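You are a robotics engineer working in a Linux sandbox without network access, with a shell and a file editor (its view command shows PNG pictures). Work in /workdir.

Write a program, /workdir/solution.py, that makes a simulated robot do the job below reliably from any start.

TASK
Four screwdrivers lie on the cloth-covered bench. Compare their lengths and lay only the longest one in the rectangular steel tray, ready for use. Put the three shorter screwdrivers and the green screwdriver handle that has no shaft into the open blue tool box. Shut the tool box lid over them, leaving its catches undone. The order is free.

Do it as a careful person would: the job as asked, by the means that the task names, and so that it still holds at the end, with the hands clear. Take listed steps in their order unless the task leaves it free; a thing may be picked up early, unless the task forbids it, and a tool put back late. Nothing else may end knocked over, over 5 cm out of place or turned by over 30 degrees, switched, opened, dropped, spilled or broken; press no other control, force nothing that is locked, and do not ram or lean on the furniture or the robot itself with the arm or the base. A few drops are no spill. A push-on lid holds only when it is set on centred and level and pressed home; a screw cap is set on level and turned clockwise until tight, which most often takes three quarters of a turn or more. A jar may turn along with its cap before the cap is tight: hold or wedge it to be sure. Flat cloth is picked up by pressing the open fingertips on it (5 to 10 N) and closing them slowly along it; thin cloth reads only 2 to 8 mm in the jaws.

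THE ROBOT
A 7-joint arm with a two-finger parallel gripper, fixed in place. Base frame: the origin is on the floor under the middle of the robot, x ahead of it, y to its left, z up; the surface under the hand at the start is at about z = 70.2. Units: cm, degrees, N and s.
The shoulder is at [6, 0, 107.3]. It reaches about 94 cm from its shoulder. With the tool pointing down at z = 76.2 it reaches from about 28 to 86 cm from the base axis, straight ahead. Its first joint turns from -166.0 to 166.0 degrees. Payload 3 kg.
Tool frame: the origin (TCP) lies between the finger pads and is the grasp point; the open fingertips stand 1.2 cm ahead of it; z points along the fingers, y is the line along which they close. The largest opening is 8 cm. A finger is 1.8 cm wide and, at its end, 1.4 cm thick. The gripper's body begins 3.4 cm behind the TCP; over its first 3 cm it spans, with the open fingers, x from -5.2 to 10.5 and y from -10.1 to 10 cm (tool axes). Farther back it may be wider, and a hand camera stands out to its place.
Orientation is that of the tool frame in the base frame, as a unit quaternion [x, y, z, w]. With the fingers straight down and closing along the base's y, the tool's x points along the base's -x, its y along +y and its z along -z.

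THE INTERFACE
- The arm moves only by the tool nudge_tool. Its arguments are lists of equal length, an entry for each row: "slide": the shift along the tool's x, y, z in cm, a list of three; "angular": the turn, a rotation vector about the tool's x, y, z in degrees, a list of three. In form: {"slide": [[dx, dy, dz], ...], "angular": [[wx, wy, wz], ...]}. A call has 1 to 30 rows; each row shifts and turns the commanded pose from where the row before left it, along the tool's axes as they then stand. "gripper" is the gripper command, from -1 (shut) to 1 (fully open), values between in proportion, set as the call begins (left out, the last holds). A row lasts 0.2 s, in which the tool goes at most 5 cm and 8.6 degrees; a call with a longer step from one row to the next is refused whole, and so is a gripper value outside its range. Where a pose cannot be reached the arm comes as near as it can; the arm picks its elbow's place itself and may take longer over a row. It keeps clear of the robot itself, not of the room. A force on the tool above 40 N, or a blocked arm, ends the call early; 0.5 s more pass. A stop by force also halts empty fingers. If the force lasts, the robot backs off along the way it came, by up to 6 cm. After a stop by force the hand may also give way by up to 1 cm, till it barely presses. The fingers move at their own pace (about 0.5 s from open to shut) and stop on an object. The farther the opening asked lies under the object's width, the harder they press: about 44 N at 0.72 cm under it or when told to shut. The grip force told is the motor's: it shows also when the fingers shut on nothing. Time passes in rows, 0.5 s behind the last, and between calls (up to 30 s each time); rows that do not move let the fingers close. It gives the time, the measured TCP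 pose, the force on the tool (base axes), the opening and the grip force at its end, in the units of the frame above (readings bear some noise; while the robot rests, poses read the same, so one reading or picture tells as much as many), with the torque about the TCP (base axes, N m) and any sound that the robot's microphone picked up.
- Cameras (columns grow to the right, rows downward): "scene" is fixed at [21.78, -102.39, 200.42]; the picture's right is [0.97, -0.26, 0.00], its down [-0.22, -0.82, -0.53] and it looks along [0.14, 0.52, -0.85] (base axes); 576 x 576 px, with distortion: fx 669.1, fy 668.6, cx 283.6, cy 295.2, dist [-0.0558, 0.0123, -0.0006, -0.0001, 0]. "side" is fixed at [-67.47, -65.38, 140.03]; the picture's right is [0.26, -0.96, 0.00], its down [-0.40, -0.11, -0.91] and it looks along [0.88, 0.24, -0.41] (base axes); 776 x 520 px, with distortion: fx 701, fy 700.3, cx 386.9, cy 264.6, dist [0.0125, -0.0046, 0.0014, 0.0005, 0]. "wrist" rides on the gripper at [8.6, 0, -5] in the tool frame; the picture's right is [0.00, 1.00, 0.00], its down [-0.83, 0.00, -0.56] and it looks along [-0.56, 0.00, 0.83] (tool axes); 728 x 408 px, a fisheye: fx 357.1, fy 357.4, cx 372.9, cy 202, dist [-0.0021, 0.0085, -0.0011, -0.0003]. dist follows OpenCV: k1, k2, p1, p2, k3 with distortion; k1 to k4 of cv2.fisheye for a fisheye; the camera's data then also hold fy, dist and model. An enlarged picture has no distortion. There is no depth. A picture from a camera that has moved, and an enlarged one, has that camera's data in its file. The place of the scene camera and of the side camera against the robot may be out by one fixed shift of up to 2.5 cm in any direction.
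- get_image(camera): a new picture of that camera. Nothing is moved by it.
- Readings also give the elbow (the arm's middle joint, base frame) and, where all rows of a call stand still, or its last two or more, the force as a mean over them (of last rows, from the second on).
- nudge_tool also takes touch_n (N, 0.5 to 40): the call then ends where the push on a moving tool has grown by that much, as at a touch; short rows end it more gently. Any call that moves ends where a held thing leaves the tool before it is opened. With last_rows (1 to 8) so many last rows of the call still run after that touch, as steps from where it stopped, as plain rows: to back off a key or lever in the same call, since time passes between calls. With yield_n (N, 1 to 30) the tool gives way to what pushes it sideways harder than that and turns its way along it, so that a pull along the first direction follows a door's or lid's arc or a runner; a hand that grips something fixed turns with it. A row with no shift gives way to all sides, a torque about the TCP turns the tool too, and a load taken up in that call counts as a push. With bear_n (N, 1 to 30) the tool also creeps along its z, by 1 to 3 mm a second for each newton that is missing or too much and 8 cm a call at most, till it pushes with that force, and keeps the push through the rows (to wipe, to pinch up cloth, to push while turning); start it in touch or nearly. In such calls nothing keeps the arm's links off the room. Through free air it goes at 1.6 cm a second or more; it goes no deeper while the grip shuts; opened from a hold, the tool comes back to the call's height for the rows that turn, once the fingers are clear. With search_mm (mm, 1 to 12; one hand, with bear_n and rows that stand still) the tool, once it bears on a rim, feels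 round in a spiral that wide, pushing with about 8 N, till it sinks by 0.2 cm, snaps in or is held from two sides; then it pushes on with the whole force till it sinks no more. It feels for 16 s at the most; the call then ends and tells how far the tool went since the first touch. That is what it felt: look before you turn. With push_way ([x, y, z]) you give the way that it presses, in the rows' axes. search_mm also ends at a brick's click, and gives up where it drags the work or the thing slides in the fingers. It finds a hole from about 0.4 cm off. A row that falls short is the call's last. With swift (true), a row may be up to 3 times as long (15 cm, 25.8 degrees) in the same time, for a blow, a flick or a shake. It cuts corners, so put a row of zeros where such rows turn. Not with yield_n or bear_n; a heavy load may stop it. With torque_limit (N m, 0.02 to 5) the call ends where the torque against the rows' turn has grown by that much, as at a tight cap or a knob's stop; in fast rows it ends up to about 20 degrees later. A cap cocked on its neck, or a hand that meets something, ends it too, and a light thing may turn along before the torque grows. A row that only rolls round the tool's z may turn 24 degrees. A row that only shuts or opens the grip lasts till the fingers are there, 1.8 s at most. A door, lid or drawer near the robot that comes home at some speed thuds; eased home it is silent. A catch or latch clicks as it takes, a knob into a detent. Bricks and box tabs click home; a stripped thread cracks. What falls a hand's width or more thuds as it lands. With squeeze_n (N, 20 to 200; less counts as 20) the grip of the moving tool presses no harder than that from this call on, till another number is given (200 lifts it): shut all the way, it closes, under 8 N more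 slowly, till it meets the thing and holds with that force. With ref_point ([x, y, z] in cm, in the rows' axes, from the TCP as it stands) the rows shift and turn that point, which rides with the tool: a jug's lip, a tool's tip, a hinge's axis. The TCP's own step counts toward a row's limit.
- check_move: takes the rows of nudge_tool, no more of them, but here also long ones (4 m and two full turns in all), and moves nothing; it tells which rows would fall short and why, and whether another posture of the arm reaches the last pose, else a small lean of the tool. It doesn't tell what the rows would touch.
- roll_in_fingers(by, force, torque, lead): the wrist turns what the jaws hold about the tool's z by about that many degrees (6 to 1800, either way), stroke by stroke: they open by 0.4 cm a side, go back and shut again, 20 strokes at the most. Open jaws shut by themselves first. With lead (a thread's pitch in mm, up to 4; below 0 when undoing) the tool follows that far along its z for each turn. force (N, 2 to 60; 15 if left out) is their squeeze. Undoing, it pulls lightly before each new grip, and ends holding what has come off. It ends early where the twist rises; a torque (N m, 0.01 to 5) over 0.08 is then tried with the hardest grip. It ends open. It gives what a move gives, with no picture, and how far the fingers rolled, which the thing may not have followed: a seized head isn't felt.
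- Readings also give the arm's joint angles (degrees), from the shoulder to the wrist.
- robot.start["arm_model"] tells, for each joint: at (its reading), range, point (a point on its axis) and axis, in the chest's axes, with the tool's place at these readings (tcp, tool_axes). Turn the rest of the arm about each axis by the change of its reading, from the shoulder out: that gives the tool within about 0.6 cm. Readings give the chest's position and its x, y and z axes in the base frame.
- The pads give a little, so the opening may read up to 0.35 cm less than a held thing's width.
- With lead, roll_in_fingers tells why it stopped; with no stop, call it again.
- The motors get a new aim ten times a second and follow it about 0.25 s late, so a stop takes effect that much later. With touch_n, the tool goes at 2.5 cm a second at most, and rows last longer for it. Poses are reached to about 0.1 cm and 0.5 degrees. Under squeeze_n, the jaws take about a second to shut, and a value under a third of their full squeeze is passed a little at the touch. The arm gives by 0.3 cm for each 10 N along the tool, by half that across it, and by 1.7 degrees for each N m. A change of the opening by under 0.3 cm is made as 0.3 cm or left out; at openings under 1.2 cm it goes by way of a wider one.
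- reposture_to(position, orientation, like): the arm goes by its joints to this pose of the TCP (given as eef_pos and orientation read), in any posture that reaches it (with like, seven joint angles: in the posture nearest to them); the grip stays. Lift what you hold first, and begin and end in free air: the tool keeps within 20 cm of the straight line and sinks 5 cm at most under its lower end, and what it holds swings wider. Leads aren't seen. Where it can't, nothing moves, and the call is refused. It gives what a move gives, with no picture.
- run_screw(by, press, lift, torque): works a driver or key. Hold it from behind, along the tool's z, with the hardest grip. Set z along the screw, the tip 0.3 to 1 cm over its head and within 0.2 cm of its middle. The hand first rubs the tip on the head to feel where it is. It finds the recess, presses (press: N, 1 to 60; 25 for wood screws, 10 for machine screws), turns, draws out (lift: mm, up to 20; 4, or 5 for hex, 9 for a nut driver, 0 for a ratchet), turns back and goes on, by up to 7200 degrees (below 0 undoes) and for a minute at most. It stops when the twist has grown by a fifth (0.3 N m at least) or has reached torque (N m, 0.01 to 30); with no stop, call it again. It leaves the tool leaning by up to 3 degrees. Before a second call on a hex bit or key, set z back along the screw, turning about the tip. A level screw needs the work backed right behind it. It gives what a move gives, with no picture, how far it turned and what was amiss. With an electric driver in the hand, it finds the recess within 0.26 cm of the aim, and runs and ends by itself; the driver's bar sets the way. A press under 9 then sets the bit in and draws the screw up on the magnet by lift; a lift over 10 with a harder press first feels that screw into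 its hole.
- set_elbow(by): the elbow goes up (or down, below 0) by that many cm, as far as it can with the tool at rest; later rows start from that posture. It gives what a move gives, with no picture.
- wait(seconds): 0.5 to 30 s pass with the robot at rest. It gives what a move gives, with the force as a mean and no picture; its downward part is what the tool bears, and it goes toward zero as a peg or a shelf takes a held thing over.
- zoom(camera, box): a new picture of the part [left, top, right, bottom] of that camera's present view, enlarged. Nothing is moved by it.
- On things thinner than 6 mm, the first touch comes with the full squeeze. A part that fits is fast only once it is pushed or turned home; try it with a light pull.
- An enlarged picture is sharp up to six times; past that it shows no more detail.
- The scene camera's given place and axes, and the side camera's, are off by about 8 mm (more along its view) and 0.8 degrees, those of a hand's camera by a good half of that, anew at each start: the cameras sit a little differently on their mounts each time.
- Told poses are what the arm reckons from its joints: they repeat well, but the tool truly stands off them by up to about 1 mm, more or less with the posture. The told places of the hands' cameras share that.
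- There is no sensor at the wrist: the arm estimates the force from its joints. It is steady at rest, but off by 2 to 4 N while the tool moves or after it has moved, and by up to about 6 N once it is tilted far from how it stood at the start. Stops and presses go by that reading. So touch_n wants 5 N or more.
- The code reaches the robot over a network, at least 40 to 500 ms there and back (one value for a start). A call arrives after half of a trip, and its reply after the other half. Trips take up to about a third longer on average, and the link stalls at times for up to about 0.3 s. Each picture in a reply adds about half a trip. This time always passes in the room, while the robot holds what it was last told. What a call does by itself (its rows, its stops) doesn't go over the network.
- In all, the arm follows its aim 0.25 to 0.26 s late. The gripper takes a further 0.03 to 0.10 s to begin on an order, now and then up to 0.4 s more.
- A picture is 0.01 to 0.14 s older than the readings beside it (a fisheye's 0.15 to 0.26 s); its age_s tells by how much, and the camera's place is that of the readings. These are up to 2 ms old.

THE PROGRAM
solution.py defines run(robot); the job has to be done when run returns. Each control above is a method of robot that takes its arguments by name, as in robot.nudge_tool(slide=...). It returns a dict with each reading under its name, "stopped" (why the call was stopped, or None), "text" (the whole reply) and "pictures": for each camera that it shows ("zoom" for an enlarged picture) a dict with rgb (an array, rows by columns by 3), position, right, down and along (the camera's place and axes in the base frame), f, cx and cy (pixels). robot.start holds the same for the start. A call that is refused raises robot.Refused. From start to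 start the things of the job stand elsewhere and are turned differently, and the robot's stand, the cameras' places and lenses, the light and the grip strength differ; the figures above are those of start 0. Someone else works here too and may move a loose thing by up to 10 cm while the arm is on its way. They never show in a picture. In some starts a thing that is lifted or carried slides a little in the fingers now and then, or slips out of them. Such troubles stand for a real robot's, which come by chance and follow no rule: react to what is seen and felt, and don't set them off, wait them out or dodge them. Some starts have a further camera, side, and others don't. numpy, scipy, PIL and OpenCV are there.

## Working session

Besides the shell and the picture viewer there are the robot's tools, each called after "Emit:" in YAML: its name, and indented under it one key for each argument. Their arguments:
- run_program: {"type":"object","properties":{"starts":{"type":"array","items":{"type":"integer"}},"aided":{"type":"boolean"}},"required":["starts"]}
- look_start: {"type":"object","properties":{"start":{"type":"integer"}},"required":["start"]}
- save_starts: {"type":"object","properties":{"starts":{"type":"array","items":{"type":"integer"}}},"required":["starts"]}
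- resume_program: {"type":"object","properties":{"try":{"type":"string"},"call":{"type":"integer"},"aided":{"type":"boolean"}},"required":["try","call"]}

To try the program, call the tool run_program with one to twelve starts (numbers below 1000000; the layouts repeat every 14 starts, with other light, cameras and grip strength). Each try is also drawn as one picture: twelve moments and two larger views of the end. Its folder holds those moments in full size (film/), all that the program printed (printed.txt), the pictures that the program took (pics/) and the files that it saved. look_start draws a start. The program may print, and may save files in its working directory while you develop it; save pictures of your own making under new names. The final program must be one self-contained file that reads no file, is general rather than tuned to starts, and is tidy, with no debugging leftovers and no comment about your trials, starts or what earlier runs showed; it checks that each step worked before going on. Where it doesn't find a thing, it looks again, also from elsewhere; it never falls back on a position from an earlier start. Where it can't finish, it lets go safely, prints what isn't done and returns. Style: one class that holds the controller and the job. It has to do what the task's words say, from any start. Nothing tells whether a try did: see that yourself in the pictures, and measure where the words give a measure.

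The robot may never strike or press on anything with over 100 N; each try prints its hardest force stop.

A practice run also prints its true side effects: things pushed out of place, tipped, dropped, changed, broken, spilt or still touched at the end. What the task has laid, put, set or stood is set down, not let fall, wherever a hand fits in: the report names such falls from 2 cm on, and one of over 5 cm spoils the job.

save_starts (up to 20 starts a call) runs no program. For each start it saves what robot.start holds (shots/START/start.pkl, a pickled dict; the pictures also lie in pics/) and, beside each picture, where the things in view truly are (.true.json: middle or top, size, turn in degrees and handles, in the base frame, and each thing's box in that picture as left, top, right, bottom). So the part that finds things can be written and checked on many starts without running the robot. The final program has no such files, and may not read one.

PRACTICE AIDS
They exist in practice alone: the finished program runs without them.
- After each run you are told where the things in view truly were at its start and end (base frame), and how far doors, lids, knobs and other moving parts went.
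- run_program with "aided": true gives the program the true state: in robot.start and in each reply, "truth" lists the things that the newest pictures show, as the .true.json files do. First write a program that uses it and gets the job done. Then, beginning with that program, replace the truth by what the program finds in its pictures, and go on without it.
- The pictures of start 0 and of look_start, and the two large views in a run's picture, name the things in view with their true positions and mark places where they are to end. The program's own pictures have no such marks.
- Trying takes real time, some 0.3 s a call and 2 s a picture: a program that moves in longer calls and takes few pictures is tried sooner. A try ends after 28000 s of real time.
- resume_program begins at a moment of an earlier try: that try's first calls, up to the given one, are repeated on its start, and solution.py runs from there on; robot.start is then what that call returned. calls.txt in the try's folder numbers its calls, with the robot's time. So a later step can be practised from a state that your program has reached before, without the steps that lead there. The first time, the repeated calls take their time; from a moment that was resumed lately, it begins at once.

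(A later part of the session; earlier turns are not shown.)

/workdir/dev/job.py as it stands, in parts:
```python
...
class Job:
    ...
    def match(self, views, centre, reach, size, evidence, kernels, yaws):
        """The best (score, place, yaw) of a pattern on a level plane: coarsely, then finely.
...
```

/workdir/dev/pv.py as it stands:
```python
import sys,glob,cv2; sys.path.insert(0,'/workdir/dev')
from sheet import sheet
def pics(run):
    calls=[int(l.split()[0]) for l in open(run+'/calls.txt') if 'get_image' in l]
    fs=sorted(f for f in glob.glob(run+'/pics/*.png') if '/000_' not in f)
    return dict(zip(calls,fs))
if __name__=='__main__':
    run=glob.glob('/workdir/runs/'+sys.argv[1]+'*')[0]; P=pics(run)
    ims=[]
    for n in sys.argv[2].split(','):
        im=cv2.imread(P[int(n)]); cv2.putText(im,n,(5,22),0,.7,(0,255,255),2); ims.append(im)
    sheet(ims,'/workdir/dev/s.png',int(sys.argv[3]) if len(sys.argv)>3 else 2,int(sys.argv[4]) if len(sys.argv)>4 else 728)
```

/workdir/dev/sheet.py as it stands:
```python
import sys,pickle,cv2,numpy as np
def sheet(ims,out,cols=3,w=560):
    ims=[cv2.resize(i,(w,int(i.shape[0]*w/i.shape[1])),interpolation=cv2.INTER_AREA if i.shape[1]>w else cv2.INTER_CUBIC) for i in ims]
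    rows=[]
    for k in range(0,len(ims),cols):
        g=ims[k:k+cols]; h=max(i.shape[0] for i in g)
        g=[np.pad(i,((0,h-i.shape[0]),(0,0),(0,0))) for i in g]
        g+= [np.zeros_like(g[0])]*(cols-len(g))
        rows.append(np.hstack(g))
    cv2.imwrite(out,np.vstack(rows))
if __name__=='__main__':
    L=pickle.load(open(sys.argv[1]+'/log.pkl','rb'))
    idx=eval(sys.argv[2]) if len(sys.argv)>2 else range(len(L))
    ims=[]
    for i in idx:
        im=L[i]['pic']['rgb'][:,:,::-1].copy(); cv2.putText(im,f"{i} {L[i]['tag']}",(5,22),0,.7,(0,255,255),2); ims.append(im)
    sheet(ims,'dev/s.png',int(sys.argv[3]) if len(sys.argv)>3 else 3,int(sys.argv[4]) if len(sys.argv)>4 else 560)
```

```bash
cd /workdir && cat > dev/ev.py <<'E'
import sys,glob,re,numpy as np
for pat in sys.argv[1:]:
  for run in sorted(glob.glob('/workdir/runs/'+pat+'*')):
    print('==',run.split('/')[-1]); last=''
    for l in open(run+'/printed.txt'):
        l=l.rstrip()
        m=re.match(r'\s+T \d+ (.*?) (\[.*?\]) -> (\[.*?\])',l)
        if m:
            d=np.linalg.norm(np.subtract(eval(m[2]),eval(m[3])))
            if d>1.7 and 'lid' not in m[1] or d>.5 and not re.search('screwdriver|tool ?box',m[1]): print(l[:130])
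        elif 'STOP' in l: print(re.sub(r'; the commanded.*?\[',' [',l).replace('the force on the tool changed by as much as was asked','force')[:150])
        elif l.startswith('  inhand'):
            v=re.search(r'(\[.*?\]) (\S+) (\S+)',l); c=eval(v[1])
            if abs(c[2])>.25 or abs(c[1])>.3 or abs(c[0])>.7: print(l,'|',last)
        elif l.startswith('  shut'): last=l.strip()[:20]
        elif l.startswith('  find'):
            p=l.split(); s=float(p[4]); lim=dict(yellow=.7,brown=.82,red=.8,green=.5,blue=.55)[p[2]]
            e=re.search(r'\((\[.*?\]), (-?\d+)\)',l); bad=e and (np.abs(eval(e[1])[:2]).max()>.8 or abs(int(e[2]))>9 and (p[2]!='green' or abs(int(e[2]))<171))
            inbox=float(p[5].strip('[,'))>69
            if s<(.48 if inbox else lim) or bad: print(l[:120])
        elif l.startswith('  plan'):
            c=min(eval(re.search(r'\[.*?\]',l)[0])); fall=float(re.search(r'fall (\S+)',l)[1])
            if c>20 or fall>1.4: print(l[:200])
        elif l.startswith('  lidplan'):
            if min(eval(re.search(r'\[.*?\]',l)[0]))>25: print(l[:200])
        elif l.startswith('  tight'):
            if float(l.split()[-1])<.6: print(l)
        elif not l.startswith(' ') and not l.startswith('cloth'): print(l[:150])
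E
python3 dev/ev.py 015; python3 dev/pv.py 015_start58 169,185; cp dev/s.png dev/s1.png; python3 dev/pv.py 015_start62 183,190; python3 -c "
import cv2,numpy as np; cv2.imwrite('/workdir/dev/s.png',np.vstack([cv2.imread('/workdir/dev/s1.png'),cv2.imread('/workdir/dev/s.png')]))"
```

```text
== 015_start58
  tight way 125 [8.0, 9.0] [0.0, 20.0] 44.29 0.45
  find 131 green 1 0.4 [48.42, -52.75] -26.0 ([0.1, 0.0, -0.0], -2)
The green tool: it is not where it was.
  tight way 131 [0.0, 20.0] [0.0, 9.0] 42.03 0.5
  tight way 148 [0.0, 9.0] [0.0, 20.0] 43.41 0.32
  find 153 green 1 0.38 [48.34, -52.68] -207.0 ([0.0, 0.0, -0.0], 177)
The green tool: it is not where it was.
  tight way 153 [0.0, 20.0] [0.0, 0.0] 43.9 0.3
  tight way 165 [0.0, 0.0] [0.0, 20.0] 43.77 0.4
  find 169 green 1 0.42 [48.51, -52.75] -26.0 ([0.2, 0.0, -0.0], -2)
The green tool: it is not where it was.
  tight way 169 [0.0, 20.0] [0.0, 0.0] 43.6 0.42
  tight way 181 [0.0, 0.0] [0.0, 20.0] 42.78 0.45
  find 185 green 1 0.44 [48.43, -52.68] -206.0 ([0.1, 0.1, -0.0], 178)
  tight way 189 [0.0, 20.0] [8.0, 9.0] 52.04 0.39
   STOP 262 nudge_tool stopped in row 23: force [70.15, -2.19, 89.39] [-5.3, -3.0, 0.5] 3.59
end 275 616.7 1103.62 [-0.33, 0.84, 0.38, -0.11, -0.25, 0.63] 70.2
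== 015_start59
  inhand  85 [-0.8, 0.0, 0.0] 0 2.79 | shut 79 2.79 37.9 [2
   STOP 223 nudge_tool stopped in row 29: the held thing left the tool [73.95, -8.97, 82.26] [2.4, 1.5, 2.0] 1.56
end 236 566.4 946.21 [0.14, -0.45, 0.87, -0.31, 0.18, -0.42] 70.2
== 015_start60
   STOP 90 reposture_to the held thing left the tool [72.45, 6.64, 87.35] [-1.0, 0.1, -2.5] 0.0
The brown tool: it slipped out of the fingers.
end 221 451.1 838.09 [0.04, -0.32, 0.25, 0.05, 0.33, -0.16] 70.2
== 015_start61
  lidplan 196 [46.5, 34.1, 69.1, 65.2] 17.71 [94.93, 17.58, 98.09] [7.0, 36.0, 0.0] [7.0, 7.0, 0.0]
   STOP 205 nudge_tool stopped in row 25: the held thing left the tool [73.66, 15.14, 90.52] [0.3, 0.2, 1.0] 0.0
end 218 450.9 832.2 [0.23, 0.16, 1.66, 0.01, 0.09, 0.64] 70.2
== 015_start62
  find 162 green 1 0.46 [84.5, 1.46] -158.77 ([0.3, 0.2, -0.0], 0)
  plan 162 blue [28.1, 29.8, 25.7, 24.5] pick [0.6, 35.0, 0.8, 0.8, 6.1] [144.0, -20.0, -1.0] 1.43 put [82.1, -2.7, 75.3] [-171.0, -1.0, 12.0] fall 1.5 gap 0.6 39
  find 170 blue 1 0.55 [60.18, -51.34] -83.0 ([1.5, 1.0, 0.1], -15)
  plan 170 blue [35.9, 131.4, 31.6, 123.4] pick [15.3, 0.1, 0.3, 0.7, 18.3] [-86.0, 10.0, 16.0] 0.47 put [85.9, -2.2, 74.8] [-150.0, 2.0, 8.0] fall 1.23 gap 0.5 39
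  plan 176 blue [18.1, 24.1, 18.7, 18.8] pick [6.9, 10.0, 0.7, 0.9, 6.8] [-61.0, 39.0, 9.0] 1.38 put [83.3, -1.6, 75.6] [-26.0, 21.0, -9.0] fall 1.48 gap 0.98 43
  find 183 blue 1 0.85 [58.67, -50.43] -243.0 ([0.1, -0.1, 0.1], -175)
  plan 183 blue [31.6, 22.3, 26.9, 22.6] pick [-12.7, -1.3, 0.8, 0.6, 18.3] [-67.0, 10.0, 13.0] 0.85 put [84.2, -4.2, 74.8] [-29.0, 23.0, -12.0] fall 1.11 gap 1.16 32
The blue tool: its place is unsure.
  plan 190 blue [22.3, 28.1, 24.0, 22.9] pick [6.7, 19.2, 0.7, 0.7, 17.7] [-59.0, 41.0, 9.0] 1.24 put [83.7, -1.2, 75.6] [-29.0, 22.0, -9.0] fall 1.5 gap 0.98 43
  inhand  208 [0.1, -0.6, -0.3] 20 3.55 | shut 200 3.72 23.2 [
   STOP 247 nudge_tool stopped in row 25: the held thing left the tool [75.3, -4.65, 86.73] [0.9, -0.6, -0.6] 0.0
end 260 629.0 1065.82 [-0.12, 0.49, -0.37, -0.21, -0.11, -0.25] 70.2
== 015_start63
  plan 102 red [21.5, 29.3, 25.0, 30.2] pick [-0.1, 1.9, 0.8, 0.8, -3.4] [-178.0, -19.0, -0.0] 0.76 put [76.8, 19.5, 72.6] [23.0, -15.0, 0.0] fall 0.39 gap 0.35 32
   STOP 122 nudge_tool stopped in row 8: force [76.62, 19.28, 75.42] [1.5, -1.5, -3.5] 1.96
The red tool: it met something on the way down.
end 233 477.7 863.06 [0.02, 0.01, -0.45, -0.24, -0.14, -0.01] 70.2
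```

View /workdir/dev/s.png

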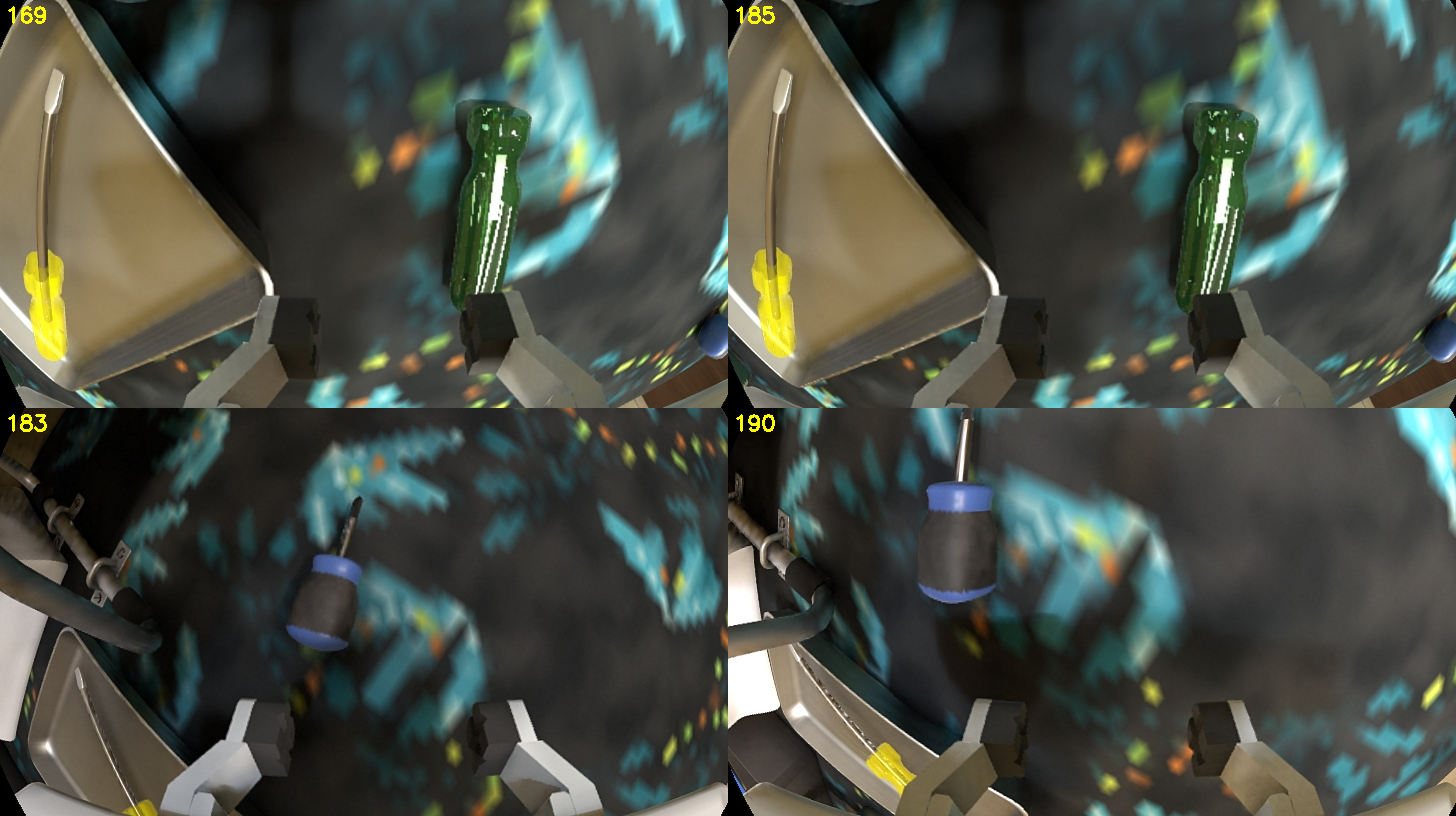

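```bash
cd /workdir; cat dev/parts/1_head.py dev/parts/2_init.py dev/parts/3_see.py
```

```text
"""Lay the longest screwdriver in the steel tray, put the rest in the tool box and shut its lid.

The hand camera surveys the bench. Its pictures give the tools, the tray, the box and a depth map
of all else that stands about. Each grip, set-down and way between them is planned against that
map, and looked at before and after. Units are cm and degrees, in the robot's base frame.
"""
from types import SimpleNamespace

import cv2
import numpy as np
from scipy import ndimage
from scipy.optimize import least_squares
from scipy.spatial.transform import Rotation

X, Y, Z = np.eye(3)
BENCH = 70.2
CAMERA = np.array([8.6, 0, -5])
CAMERA_PITCH = 34

# A colour is a range of log(red/green), of log(blue/green) and of log(red/the cloth's red).
COLOURS = {
    'red': ((.42, 9), (-9, .15), (.3, 9)),
    'yellow': ((-.22, .3), (-9, -.65), (.3, 9)),
    'brown': ((.05, .38), (-.36, 0), (.15, 1.5)),
    'green': ((-9, -.15), (-9, -.25), (-9, .6)),
    'blue': ((-9, 0), (.22, 9), (-9, 9)),
}
# Handles by colour, measured from the butt: length, radius, height of the axis when lying, the
# stretches that show the colour, the stretch to grip, and the least score that counts as found.
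HANDLES = {
    'yellow': dict(handle=11, radius=1.45, rise=1.25, bands=[(0, 11)], grip=(4, 5.8), sure=.6),
    'brown': dict(handle=7.2, radius=.8, rise=.7, bands=[(0, 7.2)], grip=(2.2, 3.6), sure=.78),
    'red': dict(handle=6.7, radius=1.05, rise=.9, bands=[(0, 6.7)], grip=(2, 3), sure=.72),
    'green': dict(handle=9.2, radius=1.25, rise=1.05, bands=[(0, 9.2)], grip=(4, 5.2), sure=.42),
    'blue': dict(handle=5.3, radius=1.8, rise=1.65, bands=[(0, 1.3), (4.1, 5.3)], grip=(1.5, 2), sure=.48),
}
# In the box's shade a picture is brightened, and less counts as found.
BOX_SHADE = 1.6
SURE_IN_BOX = .38
# Half sizes of the floor and of the rim, the corners' radius, and the heights of floor and rim.
TRAY = dict(inner=np.array([12.6, 7.1]), outer=np.array([13.7, 8.1]), corner=2.3, floor=.4, rim=2.8)
BOX = dict(inner=np.array([17.3, 8.2]), outer=np.array([17.9, 8.85]), corner=1, floor=.4, rim=9.4)
HINGE = np.array([0, 9.1, 9.4])
# The lid's frame has x along the hinge, y toward the hinge and z out of the lid's top.
LID_LAYERS = ((.05, 0), (3.3, .55), (5.2, 1.05))
LID_HALF = np.array([17.9, 8.9])
KEEPER = np.array([10, -18.85, .55])
KEEPER_WIDTH = 3.6

# Balls (x, y, z, radius) that cover the hand in the tool frame, and one finger from its pad on.
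HAND = np.array([(0, y, z, 2.2) for y in np.linspace(-8, 8, 7) for z in (-5.5, -9.2)] + [
    (0, -9.1, -4.4, 1.2), (0, 9.1, -4.4, 1.2), (-3.9, 0, -6, 1.7), (-3.9, 0, -7.6, 1.7),
    (9.4, 0, -7, 2.1), (6.5, 0, -8.5, 1.1), (4, 0, -9.7, 1.2), (0, 6.5, -13.7, 2.6),
    (0, 0, -14, 4.6), (0, 0, -19, 4.6), (0, 0, -24.5, 4.6)])
FINGER = np.array([(-.35, .7, .55, .7), (.35, .7, .55, .7), (0, .95, -.9, 1), (0, 1.45, -2.5, 1.3)])
# Balls (back from the wrist, along the sixth joint's axis, radius) that cover the forearm.
FOREARM = np.array([(32, 0, 5.8), (27, 0, 5.8), (22.5, .5, 5.5), (19, 3.5, 4.2), (16, .5, 4.5),
                    (15, 6.5, 3), (11, 1, 4.2), (11.5, 8, 2.9), (8, 9, 2.9), (6, 1, 4.4),
                    (4.5, 9.5, 3.2), (0, 9, 4.7), (0, 4, 4.7), (0, -1.5, 4.7)])
MAP_CORNER = np.array([0, -110, 70.])
MAP_SHAPE = (112, 190, 70)
SWEEPS = (range(-72, 27, 14), range(-86, 83, 14))
SLOTS = (6.6, 2.2, -2.2, -6.6)
COST_LIMIT = 120


def unit(vector):
    return vector / np.linalg.norm(vector, axis=-1, keepdims=True)


def step(value, width):
    """Rises from 0 to 1 over that width as the value passes zero."""
    return np.clip(value / width + .5, 0, 1)


def over(value, limit=0):
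    return np.maximum(value - limit, 0)


def turn(axis, degrees):
    """Rotation matrices about one axis, for any array of angles."""
    cross = np.array([[0, -axis[2], axis[1]], [axis[2], 0, -axis[0]], [-axis[1], axis[0], 0]])
    angle = np.radians(degrees)[..., None, None]
    return np.eye(3) + np.sin(angle) * cross + (1 - np.cos(angle)) * (cross @ cross)


def apply(matrix, vector):
    return (matrix @ vector[..., None])[..., 0]


def aim(yaw, pitch):
    """Tool axes with the camera toward yaw and the fingers swung by pitch from down toward it."""
    return turn(Z, yaw) @ turn(-Y, pitch) * [1, -1, -1]


def block_gap(points, half, rounding=0):
    """Signed distance from points to a rounded block or rectangle about the origin."""
    out = np.abs(points) - (np.asarray(half) - rounding)
    return np.sqrt((over(out) ** 2).sum(-1)) + np.minimum(out.max(-1), 0) - rounding


def balls_in(origin, axes, balls):
    """Balls given in a frame, taken into the frame that holds it."""
    centres = balls[..., :3] @ axes.swapaxes(-1, -2) + origin[..., None, :]
    return np.concatenate([centres, np.broadcast_to(balls[..., 3:], (*centres.shape[:-1], 1))], -1)


def contrast(gap, depth, margin):
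    """Kernel that weighs a band inside an outline against a band outside it."""
    inside = step(-gap, .25) * step(gap + depth, .25)
    outside = step(gap, .25) * step(margin - gap, .25)
    return inside / inside.sum() - outside / outside.sum()


class Job:
    """The controller of the arm, and the job that it does."""

    def __init__(self, robot):
        self.robot = robot
        self.state = robot.start
        self.random = np.random.default_rng(0)
        model = robot.start['arm_model']
        chest, chest_axes = np.array(robot.start['chest position']), np.array(robot.start['chest axes'])
        self.rest = np.array(model['at'])
        self.low, self.high = np.array(model['range']).T
        self.joint_points = np.array(model['point']) @ chest_axes + chest
        self.joint_axes = unit(np.array(model['axis']) @ chest_axes)
        self.rest_tcp = np.array(model['tcp']) @ chest_axes + chest
        self.rest_axes = Rotation.from_matrix((np.array(model['tool_axes']) @ chest_axes).T).as_matrix()
        self.shoulder = self.joint_points[1]
        self.lens = robot.start['pictures']['wrist']
        self.mount = np.zeros(6)
        self.cloth = np.full(3, 45.)
        self.bench = BENCH
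        self.surface = self.seen_through = np.zeros(MAP_SHAPE, bool)
        self.clutter = self.field = np.full(MAP_SHAPE, 20, np.float32)
        self.tools = [SimpleNamespace(colour=colour, shaft=colour != 'green', butt=None, yaw=0.,
                                      length=look['handle'], home=None, slot=0, seen=False, **look)
                      for colour, look in HANDLES.items()]
        self.tray = SimpleNamespace(name='tray', place=None, yaw=0., **TRAY)
        self.box = SimpleNamespace(name='tool box', place=None, yaw=0., lid=90., **BOX)
        self.held = None

    # ---- Pictures ----

    def photo(self):
        """A picture from the hand camera at rest, with the fingers' place in it."""
        self.state = self.robot.wait(seconds=.5)
        picture = self.robot.get_image(camera='wrist')['pictures']['wrist']
        axes = np.array([picture['right'], picture['down'], picture['along']]).T
        fingers = balls_in(self.tcp, self.axes, self.gripping(self.state['gripper_width'], self.held))
        return SimpleNamespace(rgb=picture['rgb'], place=np.array(picture['position']),
                               axes=Rotation.from_matrix(axes).as_matrix(), fingers=fingers)

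    def camera(self, view):
        """The camera's true place and axes, with the error of its mount taken out."""
        error = Rotation.from_rotvec(self.mount[3:], degrees=True).as_matrix()
        return view.place + view.axes @ self.mount[:3], view.axes @ error

    def sample(self, view, points):
        """The colours that a view shows at a grid of points, with the cloth made grey, and which
        of the points it shows: those in the fisheye's circle that the hand leaves free."""
        place, axes = self.camera(view)
        lens, k = self.lens, self.lens['dist']
        rays = unit(((points - place) @ axes).astype(np.float32))
        off_axis = np.hypot(rays[..., :1], rays[..., 1:2]) + 1e-9
        angle = np.arctan2(off_axis, rays[..., 2:])
        bent = angle * np.polyval([k[3], k[2], k[1], k[0], 1], angle ** 2)
        where = rays[..., :2] * bent / off_axis * [lens['f'], lens['fy']] + [lens['cx'], lens['cy']]
        rgb = cv2.remap(view.rgb, where.astype(np.float32), None, cv2.INTER_LINEAR)
        seen = ((where > 1) & (where < np.array(view.rgb.shape[1::-1]) - 2)).all(-1)
        seen &= (rays[..., 2] > .48) & (rays[..., 1] < .65 * rays[..., 2])
        for ball, radius in zip((view.fingers[:, :3] - place) @ axes, view.fingers[:, 3]):
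            seen &= rays @ ball < np.sqrt(ball @ ball - (radius + .35) ** 2)
        return rgb * (45 / self.cloth).astype(np.float32), seen

    def blend(self, views, points):
        """The mean of views on a level grid, the steepest counting most. What lies at the
        grid's height stays sharp and all else blurs."""
        total, weight = 0, 0
        for view in views:
            rgb, seen = self.sample(view, points)
            share = (seen * unit(view.place - points)[..., 2] ** 4)[..., None]
            total, weight = total + share * rgb, weight + share
        seen = weight > 0
        return np.where(seen, total / (weight + 1e-9), 45).astype(np.float32), seen[..., 0]

    @staticmethod
    def grid(centre, reach, spacing):
        count = np.ceil(np.broadcast_to(reach, 2) / spacing).astype(int)
        x, y = np.mgrid[-count[0]:count[0] + 1, -count[1]:count[1] + 1] * spacing
        return np.stack([x, y, 0 * x], -1) + centre

    @staticmethod
    def shows(rgb, colour):
        """How well each pixel has that colour, from 0 to 1."""
        red, green, blue = np.moveaxis(np.log(rgb + 10), -1, 0)
        fit = 1
        for value, (low, high), width in zip((red - green, blue - green, red - np.log(55)),
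                                             COLOURS[colour], (.1, .12, .25)):
            fit = fit * step(np.minimum(value - low, high - value), width)
        return fit.astype(np.float32)

    @staticmethod
    def thin_steel(rgb, spacing, dark=False):
        """How much each pixel belongs to a thin bright (or dark) line, from 0 to 1."""
        disc = cv2.getStructuringElement(cv2.MORPH_ELLIPSE, (int(1 / spacing) | 1,) * 2)
        lines = cv2.morphologyEx(np.log(rgb[..., 0] + 10), cv2.MORPH_BLACKHAT if dark else cv2.MORPH_TOPHAT, disc)
        return step(lines - .3, .3)

    # ---- Calibration and the depth map ----

    def calibrate(self, views):
        """Find the error of the camera's mount and the bench's height by making the cloth's
        pattern agree between views, and take the cloth's colour as grey."""
        spacing, half = .2, 12
        for slack in (14, 4):
            points = self.grid(np.array([45, -30, self.bench]), (35, 60), spacing)
            flats, cloth = [], []
            for view in views:
                rgb, seen = self.sample(view, points)
                seen &= unit(view.place - points)[..., 2] > .64
                cloth.append(rgb[seen][::20] * self.cloth / 45)
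                room = ndimage.minimum_filter(seen, 2 * (slack + half) + 1, mode='constant')
                flats.append((cv2.GaussianBlur(rgb[..., 1], (0, 0), 1), room.astype(np.uint8)))
            matches = []
            for i, (flat, room) in enumerate(flats):
                corners = cv2.goodFeaturesToTrack(flat, 120, .02, 12, mask=room, blockSize=7)
                for column, row in [] if corners is None else corners[:, 0].astype(int):
                    patch = flat[row - half:row + half + 1, column - half:column + half + 1]
                    for j in [j for j in range(i + 1, len(views)) if flats[j][1][row, column]]:
                        reach = half + slack
                        shift = self.patch_shift(patch, flats[j][0][row - reach:row + reach + 1,
                                                                    column - reach:column + reach + 1])
                        if shift is not None:
                            spot = points[row, column]
                            matches.append((i, j, *spot, *spot + np.append(shift, 0) * spacing))
            if len(matches) >= 40:
                self.fit_mount(views, np.array(matches))
        cloth = np.concatenate(cloth)
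        cloth = cloth[cloth[:, 0] < np.percentile(cloth[:, 0], 60)]
        tint = np.ptp(np.log(cloth + 10), axis=1)
        self.cloth = np.median(cloth[tint < np.percentile(tint, 60)], axis=0)

    @staticmethod
    def patch_shift(patch, around):
        fit = cv2.matchTemplate(around, patch, cv2.TM_CCOEFF_NORMED)
        peak = np.array(np.unravel_index(fit.argmax(), fit.shape))
        if fit.max() < .93 or peak.min() == 0 or peak.max() == len(fit) - 1:
            return None
        before, after = (fit[tuple((peak + sign * np.eye(2, dtype=int)).T)] for sign in (-1, 1))
        return peak - len(fit) // 2 + .5 * (before - after) / (before + after - 2 * fit.max() - 1e-9)

    def fit_mount(self, views, matches):
        pairs, spots = matches[:, :2].astype(int), matches[:, 2:].reshape(-1, 2, 3)

        def cameras():
            return (np.array(part)[pairs] for part in zip(*map(self.camera, views)))

        place, axes = cameras()
        rays = apply(axes.swapaxes(-1, -2), spots - place)

        def misfit(errors):
            self.mount = errors[:6]
            place, axes = cameras()
            way = apply(axes, rays)
            hits = place + way * (BENCH + errors[6] - place[..., 2:]) / way[..., 2:]
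            return np.append((hits[:, 0] - hits[:, 1])[:, :2], errors * [.1, .1, .1, .1, .1, .1, .5])

        errors = np.append(self.mount, self.bench - BENCH)
        for loss in ('soft_l1', 'cauchy'):
            errors = least_squares(misfit, errors, loss=loss, f_scale=.1).x
        self.mount = errors[:6]
        self.bench = BENCH + (errors[6] if abs(errors[6]) > .5 else 0)

    def depth(self, first, second):
        """Depths from two neighbouring views (0 where unknown), and the camera they belong to."""
        (place, axes), (other, other_axes) = self.camera(first), self.camera(second)
        across = unit(other - place)
        down = unit(np.cross(axes[:, 2] + other_axes[:, 2], across))
        axes = np.array([across, down, np.cross(across, down)]).T
        focal, width, height = 260, 600, 364
        scale = focal * np.linalg.norm(other - place)
        extra = int(np.ceil(scale / 17 / 16)) * 16
        rows, columns = np.mgrid[:height, :extra + width]
        rays = np.stack([columns - extra - width / 2, rows - height / 2, focal + 0 * rows], -1) / focal
        pictures, masks = [], []
        for view, origin in ((first, place), (second, other)):
            rgb, seen = self.sample(view, origin + rays @ axes.T)
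            rgb = np.where(seen[..., None], rgb, self.random.uniform(20, 90, rgb.shape))
            pictures.append(np.clip(20 * np.sqrt(cv2.GaussianBlur(rgb, (0, 0), .7)), 0, 255).astype(np.uint8))
            masks.append(ndimage.minimum_filter(seen, 9))
        matcher = cv2.StereoSGBM_create(0, extra, 5, P1=600, P2=4000, disp12MaxDiff=1, preFilterCap=31,
                                        uniquenessRatio=12, speckleWindowSize=120, speckleRange=1,
                                        mode=cv2.STEREO_SGBM_MODE_HH)
        shift = matcher.compute(*pictures) / 16
        sound = (shift > 4) & masks[0] & masks[1][rows, over(columns - over(shift)).astype(int)]
        depths = np.where(sound, scale / np.maximum(shift, 1), 0)[:, extra:]
        return SimpleNamespace(depths=depths, rays=rays[:, extra:], place=place, axes=axes, focal=focal)

    def map_room(self, pairs):
        """Note the cells of the map in which a surface was seen, and those that were seen through."""
        cells = np.moveaxis(np.indices(MAP_SHAPE), 0, -1) + MAP_CORNER
        hits, misses = np.zeros((2, *MAP_SHAPE), np.int8)
        for pair in pairs:
            eye = self.depth(*pair)
            points = (eye.rays * eye.depths[..., None])[eye.depths > 0] @ eye.axes.T + eye.place
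            index = np.rint(points - MAP_CORNER).astype(int)
            count = np.zeros(MAP_SHAPE, np.float32)
            np.add.at(count, tuple(index[((index >= 0) & (index < MAP_SHAPE)).all(1)].T), 1)
            hits += (count > 0) & (27 * ndimage.uniform_filter(count, 3) > 20)
            local = ((cells - eye.place) @ eye.axes).reshape(MAP_SHAPE[0], -1, 3).astype(np.float32)
            where = eye.focal * local[..., :2] / np.maximum(local[..., 2:], 1)
            where += np.array(eye.depths.shape[::-1], np.float32) / 2
            nearest = ndimage.minimum_filter(eye.depths, 3).astype(np.float32)
            beyond = cv2.remap(nearest, where, None, cv2.INTER_NEAREST) - local[..., 2]
            misses += ((beyond > 2) & (local[..., 2] > 1)).reshape(MAP_SHAPE)
        surface = (hits > 0) & (ndimage.maximum_filter(hits, 3) > misses) & (cells[..., 2] > self.bench + 2.3)
        labels, _ = ndimage.label(surface, np.ones((3, 3, 3)))
        surface &= (np.bincount(labels.ravel(), hits.ravel() - 1) >= 25)[labels]
        self.surface, self.seen_through = surface, misses > 0
```

```bash
cd /workdir; cat dev/parts/4_find.py
```

```text
    # ---- Finding things ----

    def match(self, views, centre, reach, size, evidence, kernels, yaws):
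        """The best (score, place, yaw) of a pattern on a level plane: coarsely, then finely.
        evidence turns a picture into maps, and kernels gives the pattern's weights for each."""
        for spacing in (.25, .08):
            local = self.grid(0, size, spacing)
            points = self.grid(centre, np.add(reach, size), spacing)
            rgb, seen = self.blend(views, points)
            maps = [np.where(seen, layer, np.float32(.3)) for layer in evidence(rgb, points, spacing)]
            best = (-np.inf,)
            for yaw in yaws:
                weights = kernels((local @ turn(Z, yaw))[..., :2])
                score = sum(cv2.matchTemplate(layer, kernel.astype(np.float32), cv2.TM_CCORR)
                            for layer, kernel in zip(maps, weights))
                if score.max() > best[0]:
                    peak = np.array(np.unravel_index(score.argmax(), score.shape)) + len(local) // 2
                    best = score.max(), points[tuple(peak)], yaw
            centre, reach, yaws = best[1], .8, best[2] + np.arange(-5., 5.1)
        return best

    def find_tool(self, tool, views, centre, reach, swing=180):
        """Look for a tool's handle about a point, turned by up to swing from how it last lay, and
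        take its place if it's there. Returns the likeliest spot either way."""
        middle = tool.handle / 2

        def evidence(rgb, points, spacing):
            light = np.where(self.margin(self.box, points) > 0, BOX_SHADE, 1)[..., None]
            mirrored = (self.margin(self.tray, points) > 1) * self.thin_steel(rgb, spacing, dark=True)
            steel = np.maximum(self.thin_steel(rgb, spacing), mirrored)
            return [self.shows(rgb * light, tool.colour), steel][:1 + tool.shaft]

        def kernels(local):
            bands = np.min([block_gap(local - [(a + b) / 2 - middle, 0], [(b - a) / 2, .9 * tool.radius], .5)
                            for a, b in tool.bands], axis=0)
            beyond = step(-block_gap(np.abs(local) - [middle + 1.9, 0], [1.3, .9 * tool.radius]), .25)
            shaft, behind = (contrast(block_gap(local - [side * (middle + 1.9), 0], [1.4, .2]), 1, .8)
                             for side in (1, -1))
            return contrast(bands, 9, .9) - .6 * beyond / beyond.sum(), .4 * shaft - .15 * behind

        height = self.support(centre) + tool.rise
        score, place, yaw = self.match(views, np.append(centre[:2], height), reach, middle + 4.5,
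                                       evidence, kernels, tool.yaw + np.arange(-swing, swing, 6))
        self.dbg = score, place, yaw
        tool.seen = score >= (SURE_IN_BOX if self.holder_at(place) is self.box else tool.sure)
        if tool.seen:
            tool.yaw = yaw if tool.shaft else tool.yaw + (yaw - tool.yaw + 90) % 180 - 90
            tool.butt = place - middle * turn(Z, tool.yaw)[:, 0]
            tool.butt[2] = self.support(place) + tool.rise
        return place

    def measure(self, tool, views):
        """The length from the butt to where the line of bright steel ends."""
        spacing = .1
        local = self.grid(np.array([tool.handle + 10, 0, 0]), (10, 2), spacing)
        steel = self.thin_steel(self.blend(views, local @ turn(Z, tool.yaw).T + tool.butt)[0], spacing)
        along = np.arange(len(steel))
        lines = [ndimage.map_coordinates(steel, [along, steel.shape[1] // 2 + offset + slope * along], order=1)
                 for offset in (-1, 0, 1) for slope in np.linspace(-.03, .03, 13)]
        return tool.handle + spacing * np.cumsum(np.array(lines) - .45, axis=1).max(0).argmax()

    def find_tray(self, views, centre, reach):
        """Look for the tray's bright rim about a point, and take its place if it's there."""
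        tray = self.tray
        score, place, yaw = self.match(
            views, np.append(centre[:2], self.bench + tray.rim), reach, 17,
            lambda rgb, *_: [step(np.log((rgb[..., 0] + 10) / 55) - .5, .6)],
            lambda local: [contrast(block_gap(local, tray.outer, tray.corner), .7, .9)], range(0, 180, 4))
        self.dbg = score, place, yaw
        if score < .45:
            return False
        tray.place, tray.yaw = place - tray.rim * Z, yaw
        return True

    def lid_frame(self, place, yaw, angle):
        return place + turn(Z, yaw) @ HINGE, turn(Z, yaw) @ turn(-X, angle)

    def blue_outline(self, view, centre):
        """The edge of the largest blue patch, on a plane through the centre that faces the camera."""
        place = self.camera(view)[0]
        ahead = unit(centre - place)
        right = unit(np.cross(ahead, Z))
        axes = np.array([right, np.cross(ahead, right), ahead]).T
        local = self.grid(np.linalg.norm(centre - place) * Z, 30, .15)
        rgb, seen = self.sample(view, local @ axes.T + place)
        blue = seen & (self.shows(cv2.GaussianBlur(rgb, (0, 0), .8), 'blue') > .5)
        patches = cv2.findContours(blue.astype(np.uint8), cv2.RETR_EXTERNAL, cv2.CHAIN_APPROX_NONE)[0]
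        edge = max(patches, key=cv2.contourArea, default=None)
        if edge is None or cv2.contourArea(edge) < 5000:
            return None
        columns, rows = edge[::5, 0].T
        points = local[rows, columns][ndimage.minimum_filter(seen, 7, mode='constant')[rows, columns]]
        return (place, axes, points) if len(points) > 40 else None

    def fit_box(self, views, centre, guesses):
        """Fit the box's (x, y, yaw, lid angle) to the blue lid's outline. None if it doesn't fit."""
        outlines = [outline for view in views if (outline := self.blue_outline(view, centre))]
        corners = np.array([(*(side * (LID_HALF - inset - cut) - [0, 9]), height)
                            for height, inset in LID_LAYERS for cut in ([0, .6], [.6, 0])
                            for side in np.array([[1, 1], [1, -1], [-1, 1], [-1, -1]])])

        def misfit(pose):
            hinge, lid_axes = self.lid_frame(np.append(pose[:2], self.bench), *pose[2:])
            gaps = []
            for place, axes, points in outlines:
                shadow = (corners @ lid_axes.T + hinge - place) @ axes
                shadow = shadow[:, :2] * points[0, 2] / np.maximum(shadow[:, 2:], 1)
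                hull = shadow[cv2.convexHull(shadow.astype(np.float32), returnPoints=False)[:, 0]]
                normals = unit(np.roll(hull, -1, 0) - hull)[:, ::-1] * [1, -1]
                gaps.append((points[:, :2] @ normals.T - (hull * normals).sum(1)).max(1))
            return np.concatenate(gaps)

        if not outlines:
            return None
        fits = [least_squares(misfit, guess, loss='soft_l1', f_scale=.5, max_nfev=30) for guess in guesses]
        fits = [least_squares(misfit, fit.x, loss='cauchy', f_scale=.2, max_nfev=30) for fit in fits]
        fits = [fit for fit in fits if -10 < fit.x[3] < 115]
        self.dbg = sorted([(round(f.cost, 1), f.x.round(1).tolist(), round(np.median(np.abs(f.fun)), 2)) for f in fits]), len(outlines)
        best = min(fits, key=lambda fit: fit.cost * (1.5 - self.rim_support(fit.x)), default=None)
        return best.x if best and np.median(np.abs(best.fun)) < .4 else None

    def rim_support(self, pose):
        """How much of the box's front rim at this pose the depth map bears out, from 0 to 1."""
        rim = np.linspace([-17, -8.8, BOX['rim'] - 1], [17, -8.8, BOX['rim'] - 1], 30)
        cells = rim @ turn(Z, pose[2]).T + [*pose[:2], self.bench] - MAP_CORNER
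        return np.mean(ndimage.map_coordinates(self.surface.astype(np.float32), cells.T, order=1) > 0)

    def find_box(self, views, centre, reach):
        """Look for the open box about a point, and take its place if it's there."""
        points = self.grid(np.append(centre[:2], self.bench + 18), reach, 1)
        blue = ndimage.gaussian_filter(self.shows(self.blend(views, points)[0], 'blue'), 8, mode='constant')
        centre = points[np.unravel_index(blue.argmax(), blue.shape)]
        pose = self.fit_box(views, centre, [(*(centre - 12 * turn(Z, yaw)[:, 1])[:2], yaw, 98)
                                            for yaw in range(0, 360, 30)])
        if pose is not None:
            self.box.place, self.box.yaw, self.box.lid = np.append(pose[:2], self.bench), *pose[2:]
        return pose is not None

    def holder_at(self, point):
        return next((holder for holder in (self.tray, self.box) if self.margin(holder, point) > 0), None)

    def support(self, point):
        """The height of what a tool at this point lies on."""
        holder = self.holder_at(point)
        return self.bench + (holder.floor if holder else 0)

    @staticmethod
    def margin(holder, points):
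        """How far inside the rim of the tray or the box points lie."""
        return -block_gap(((points - holder.place) @ turn(Z, holder.yaw))[..., :2], holder.outer)
```

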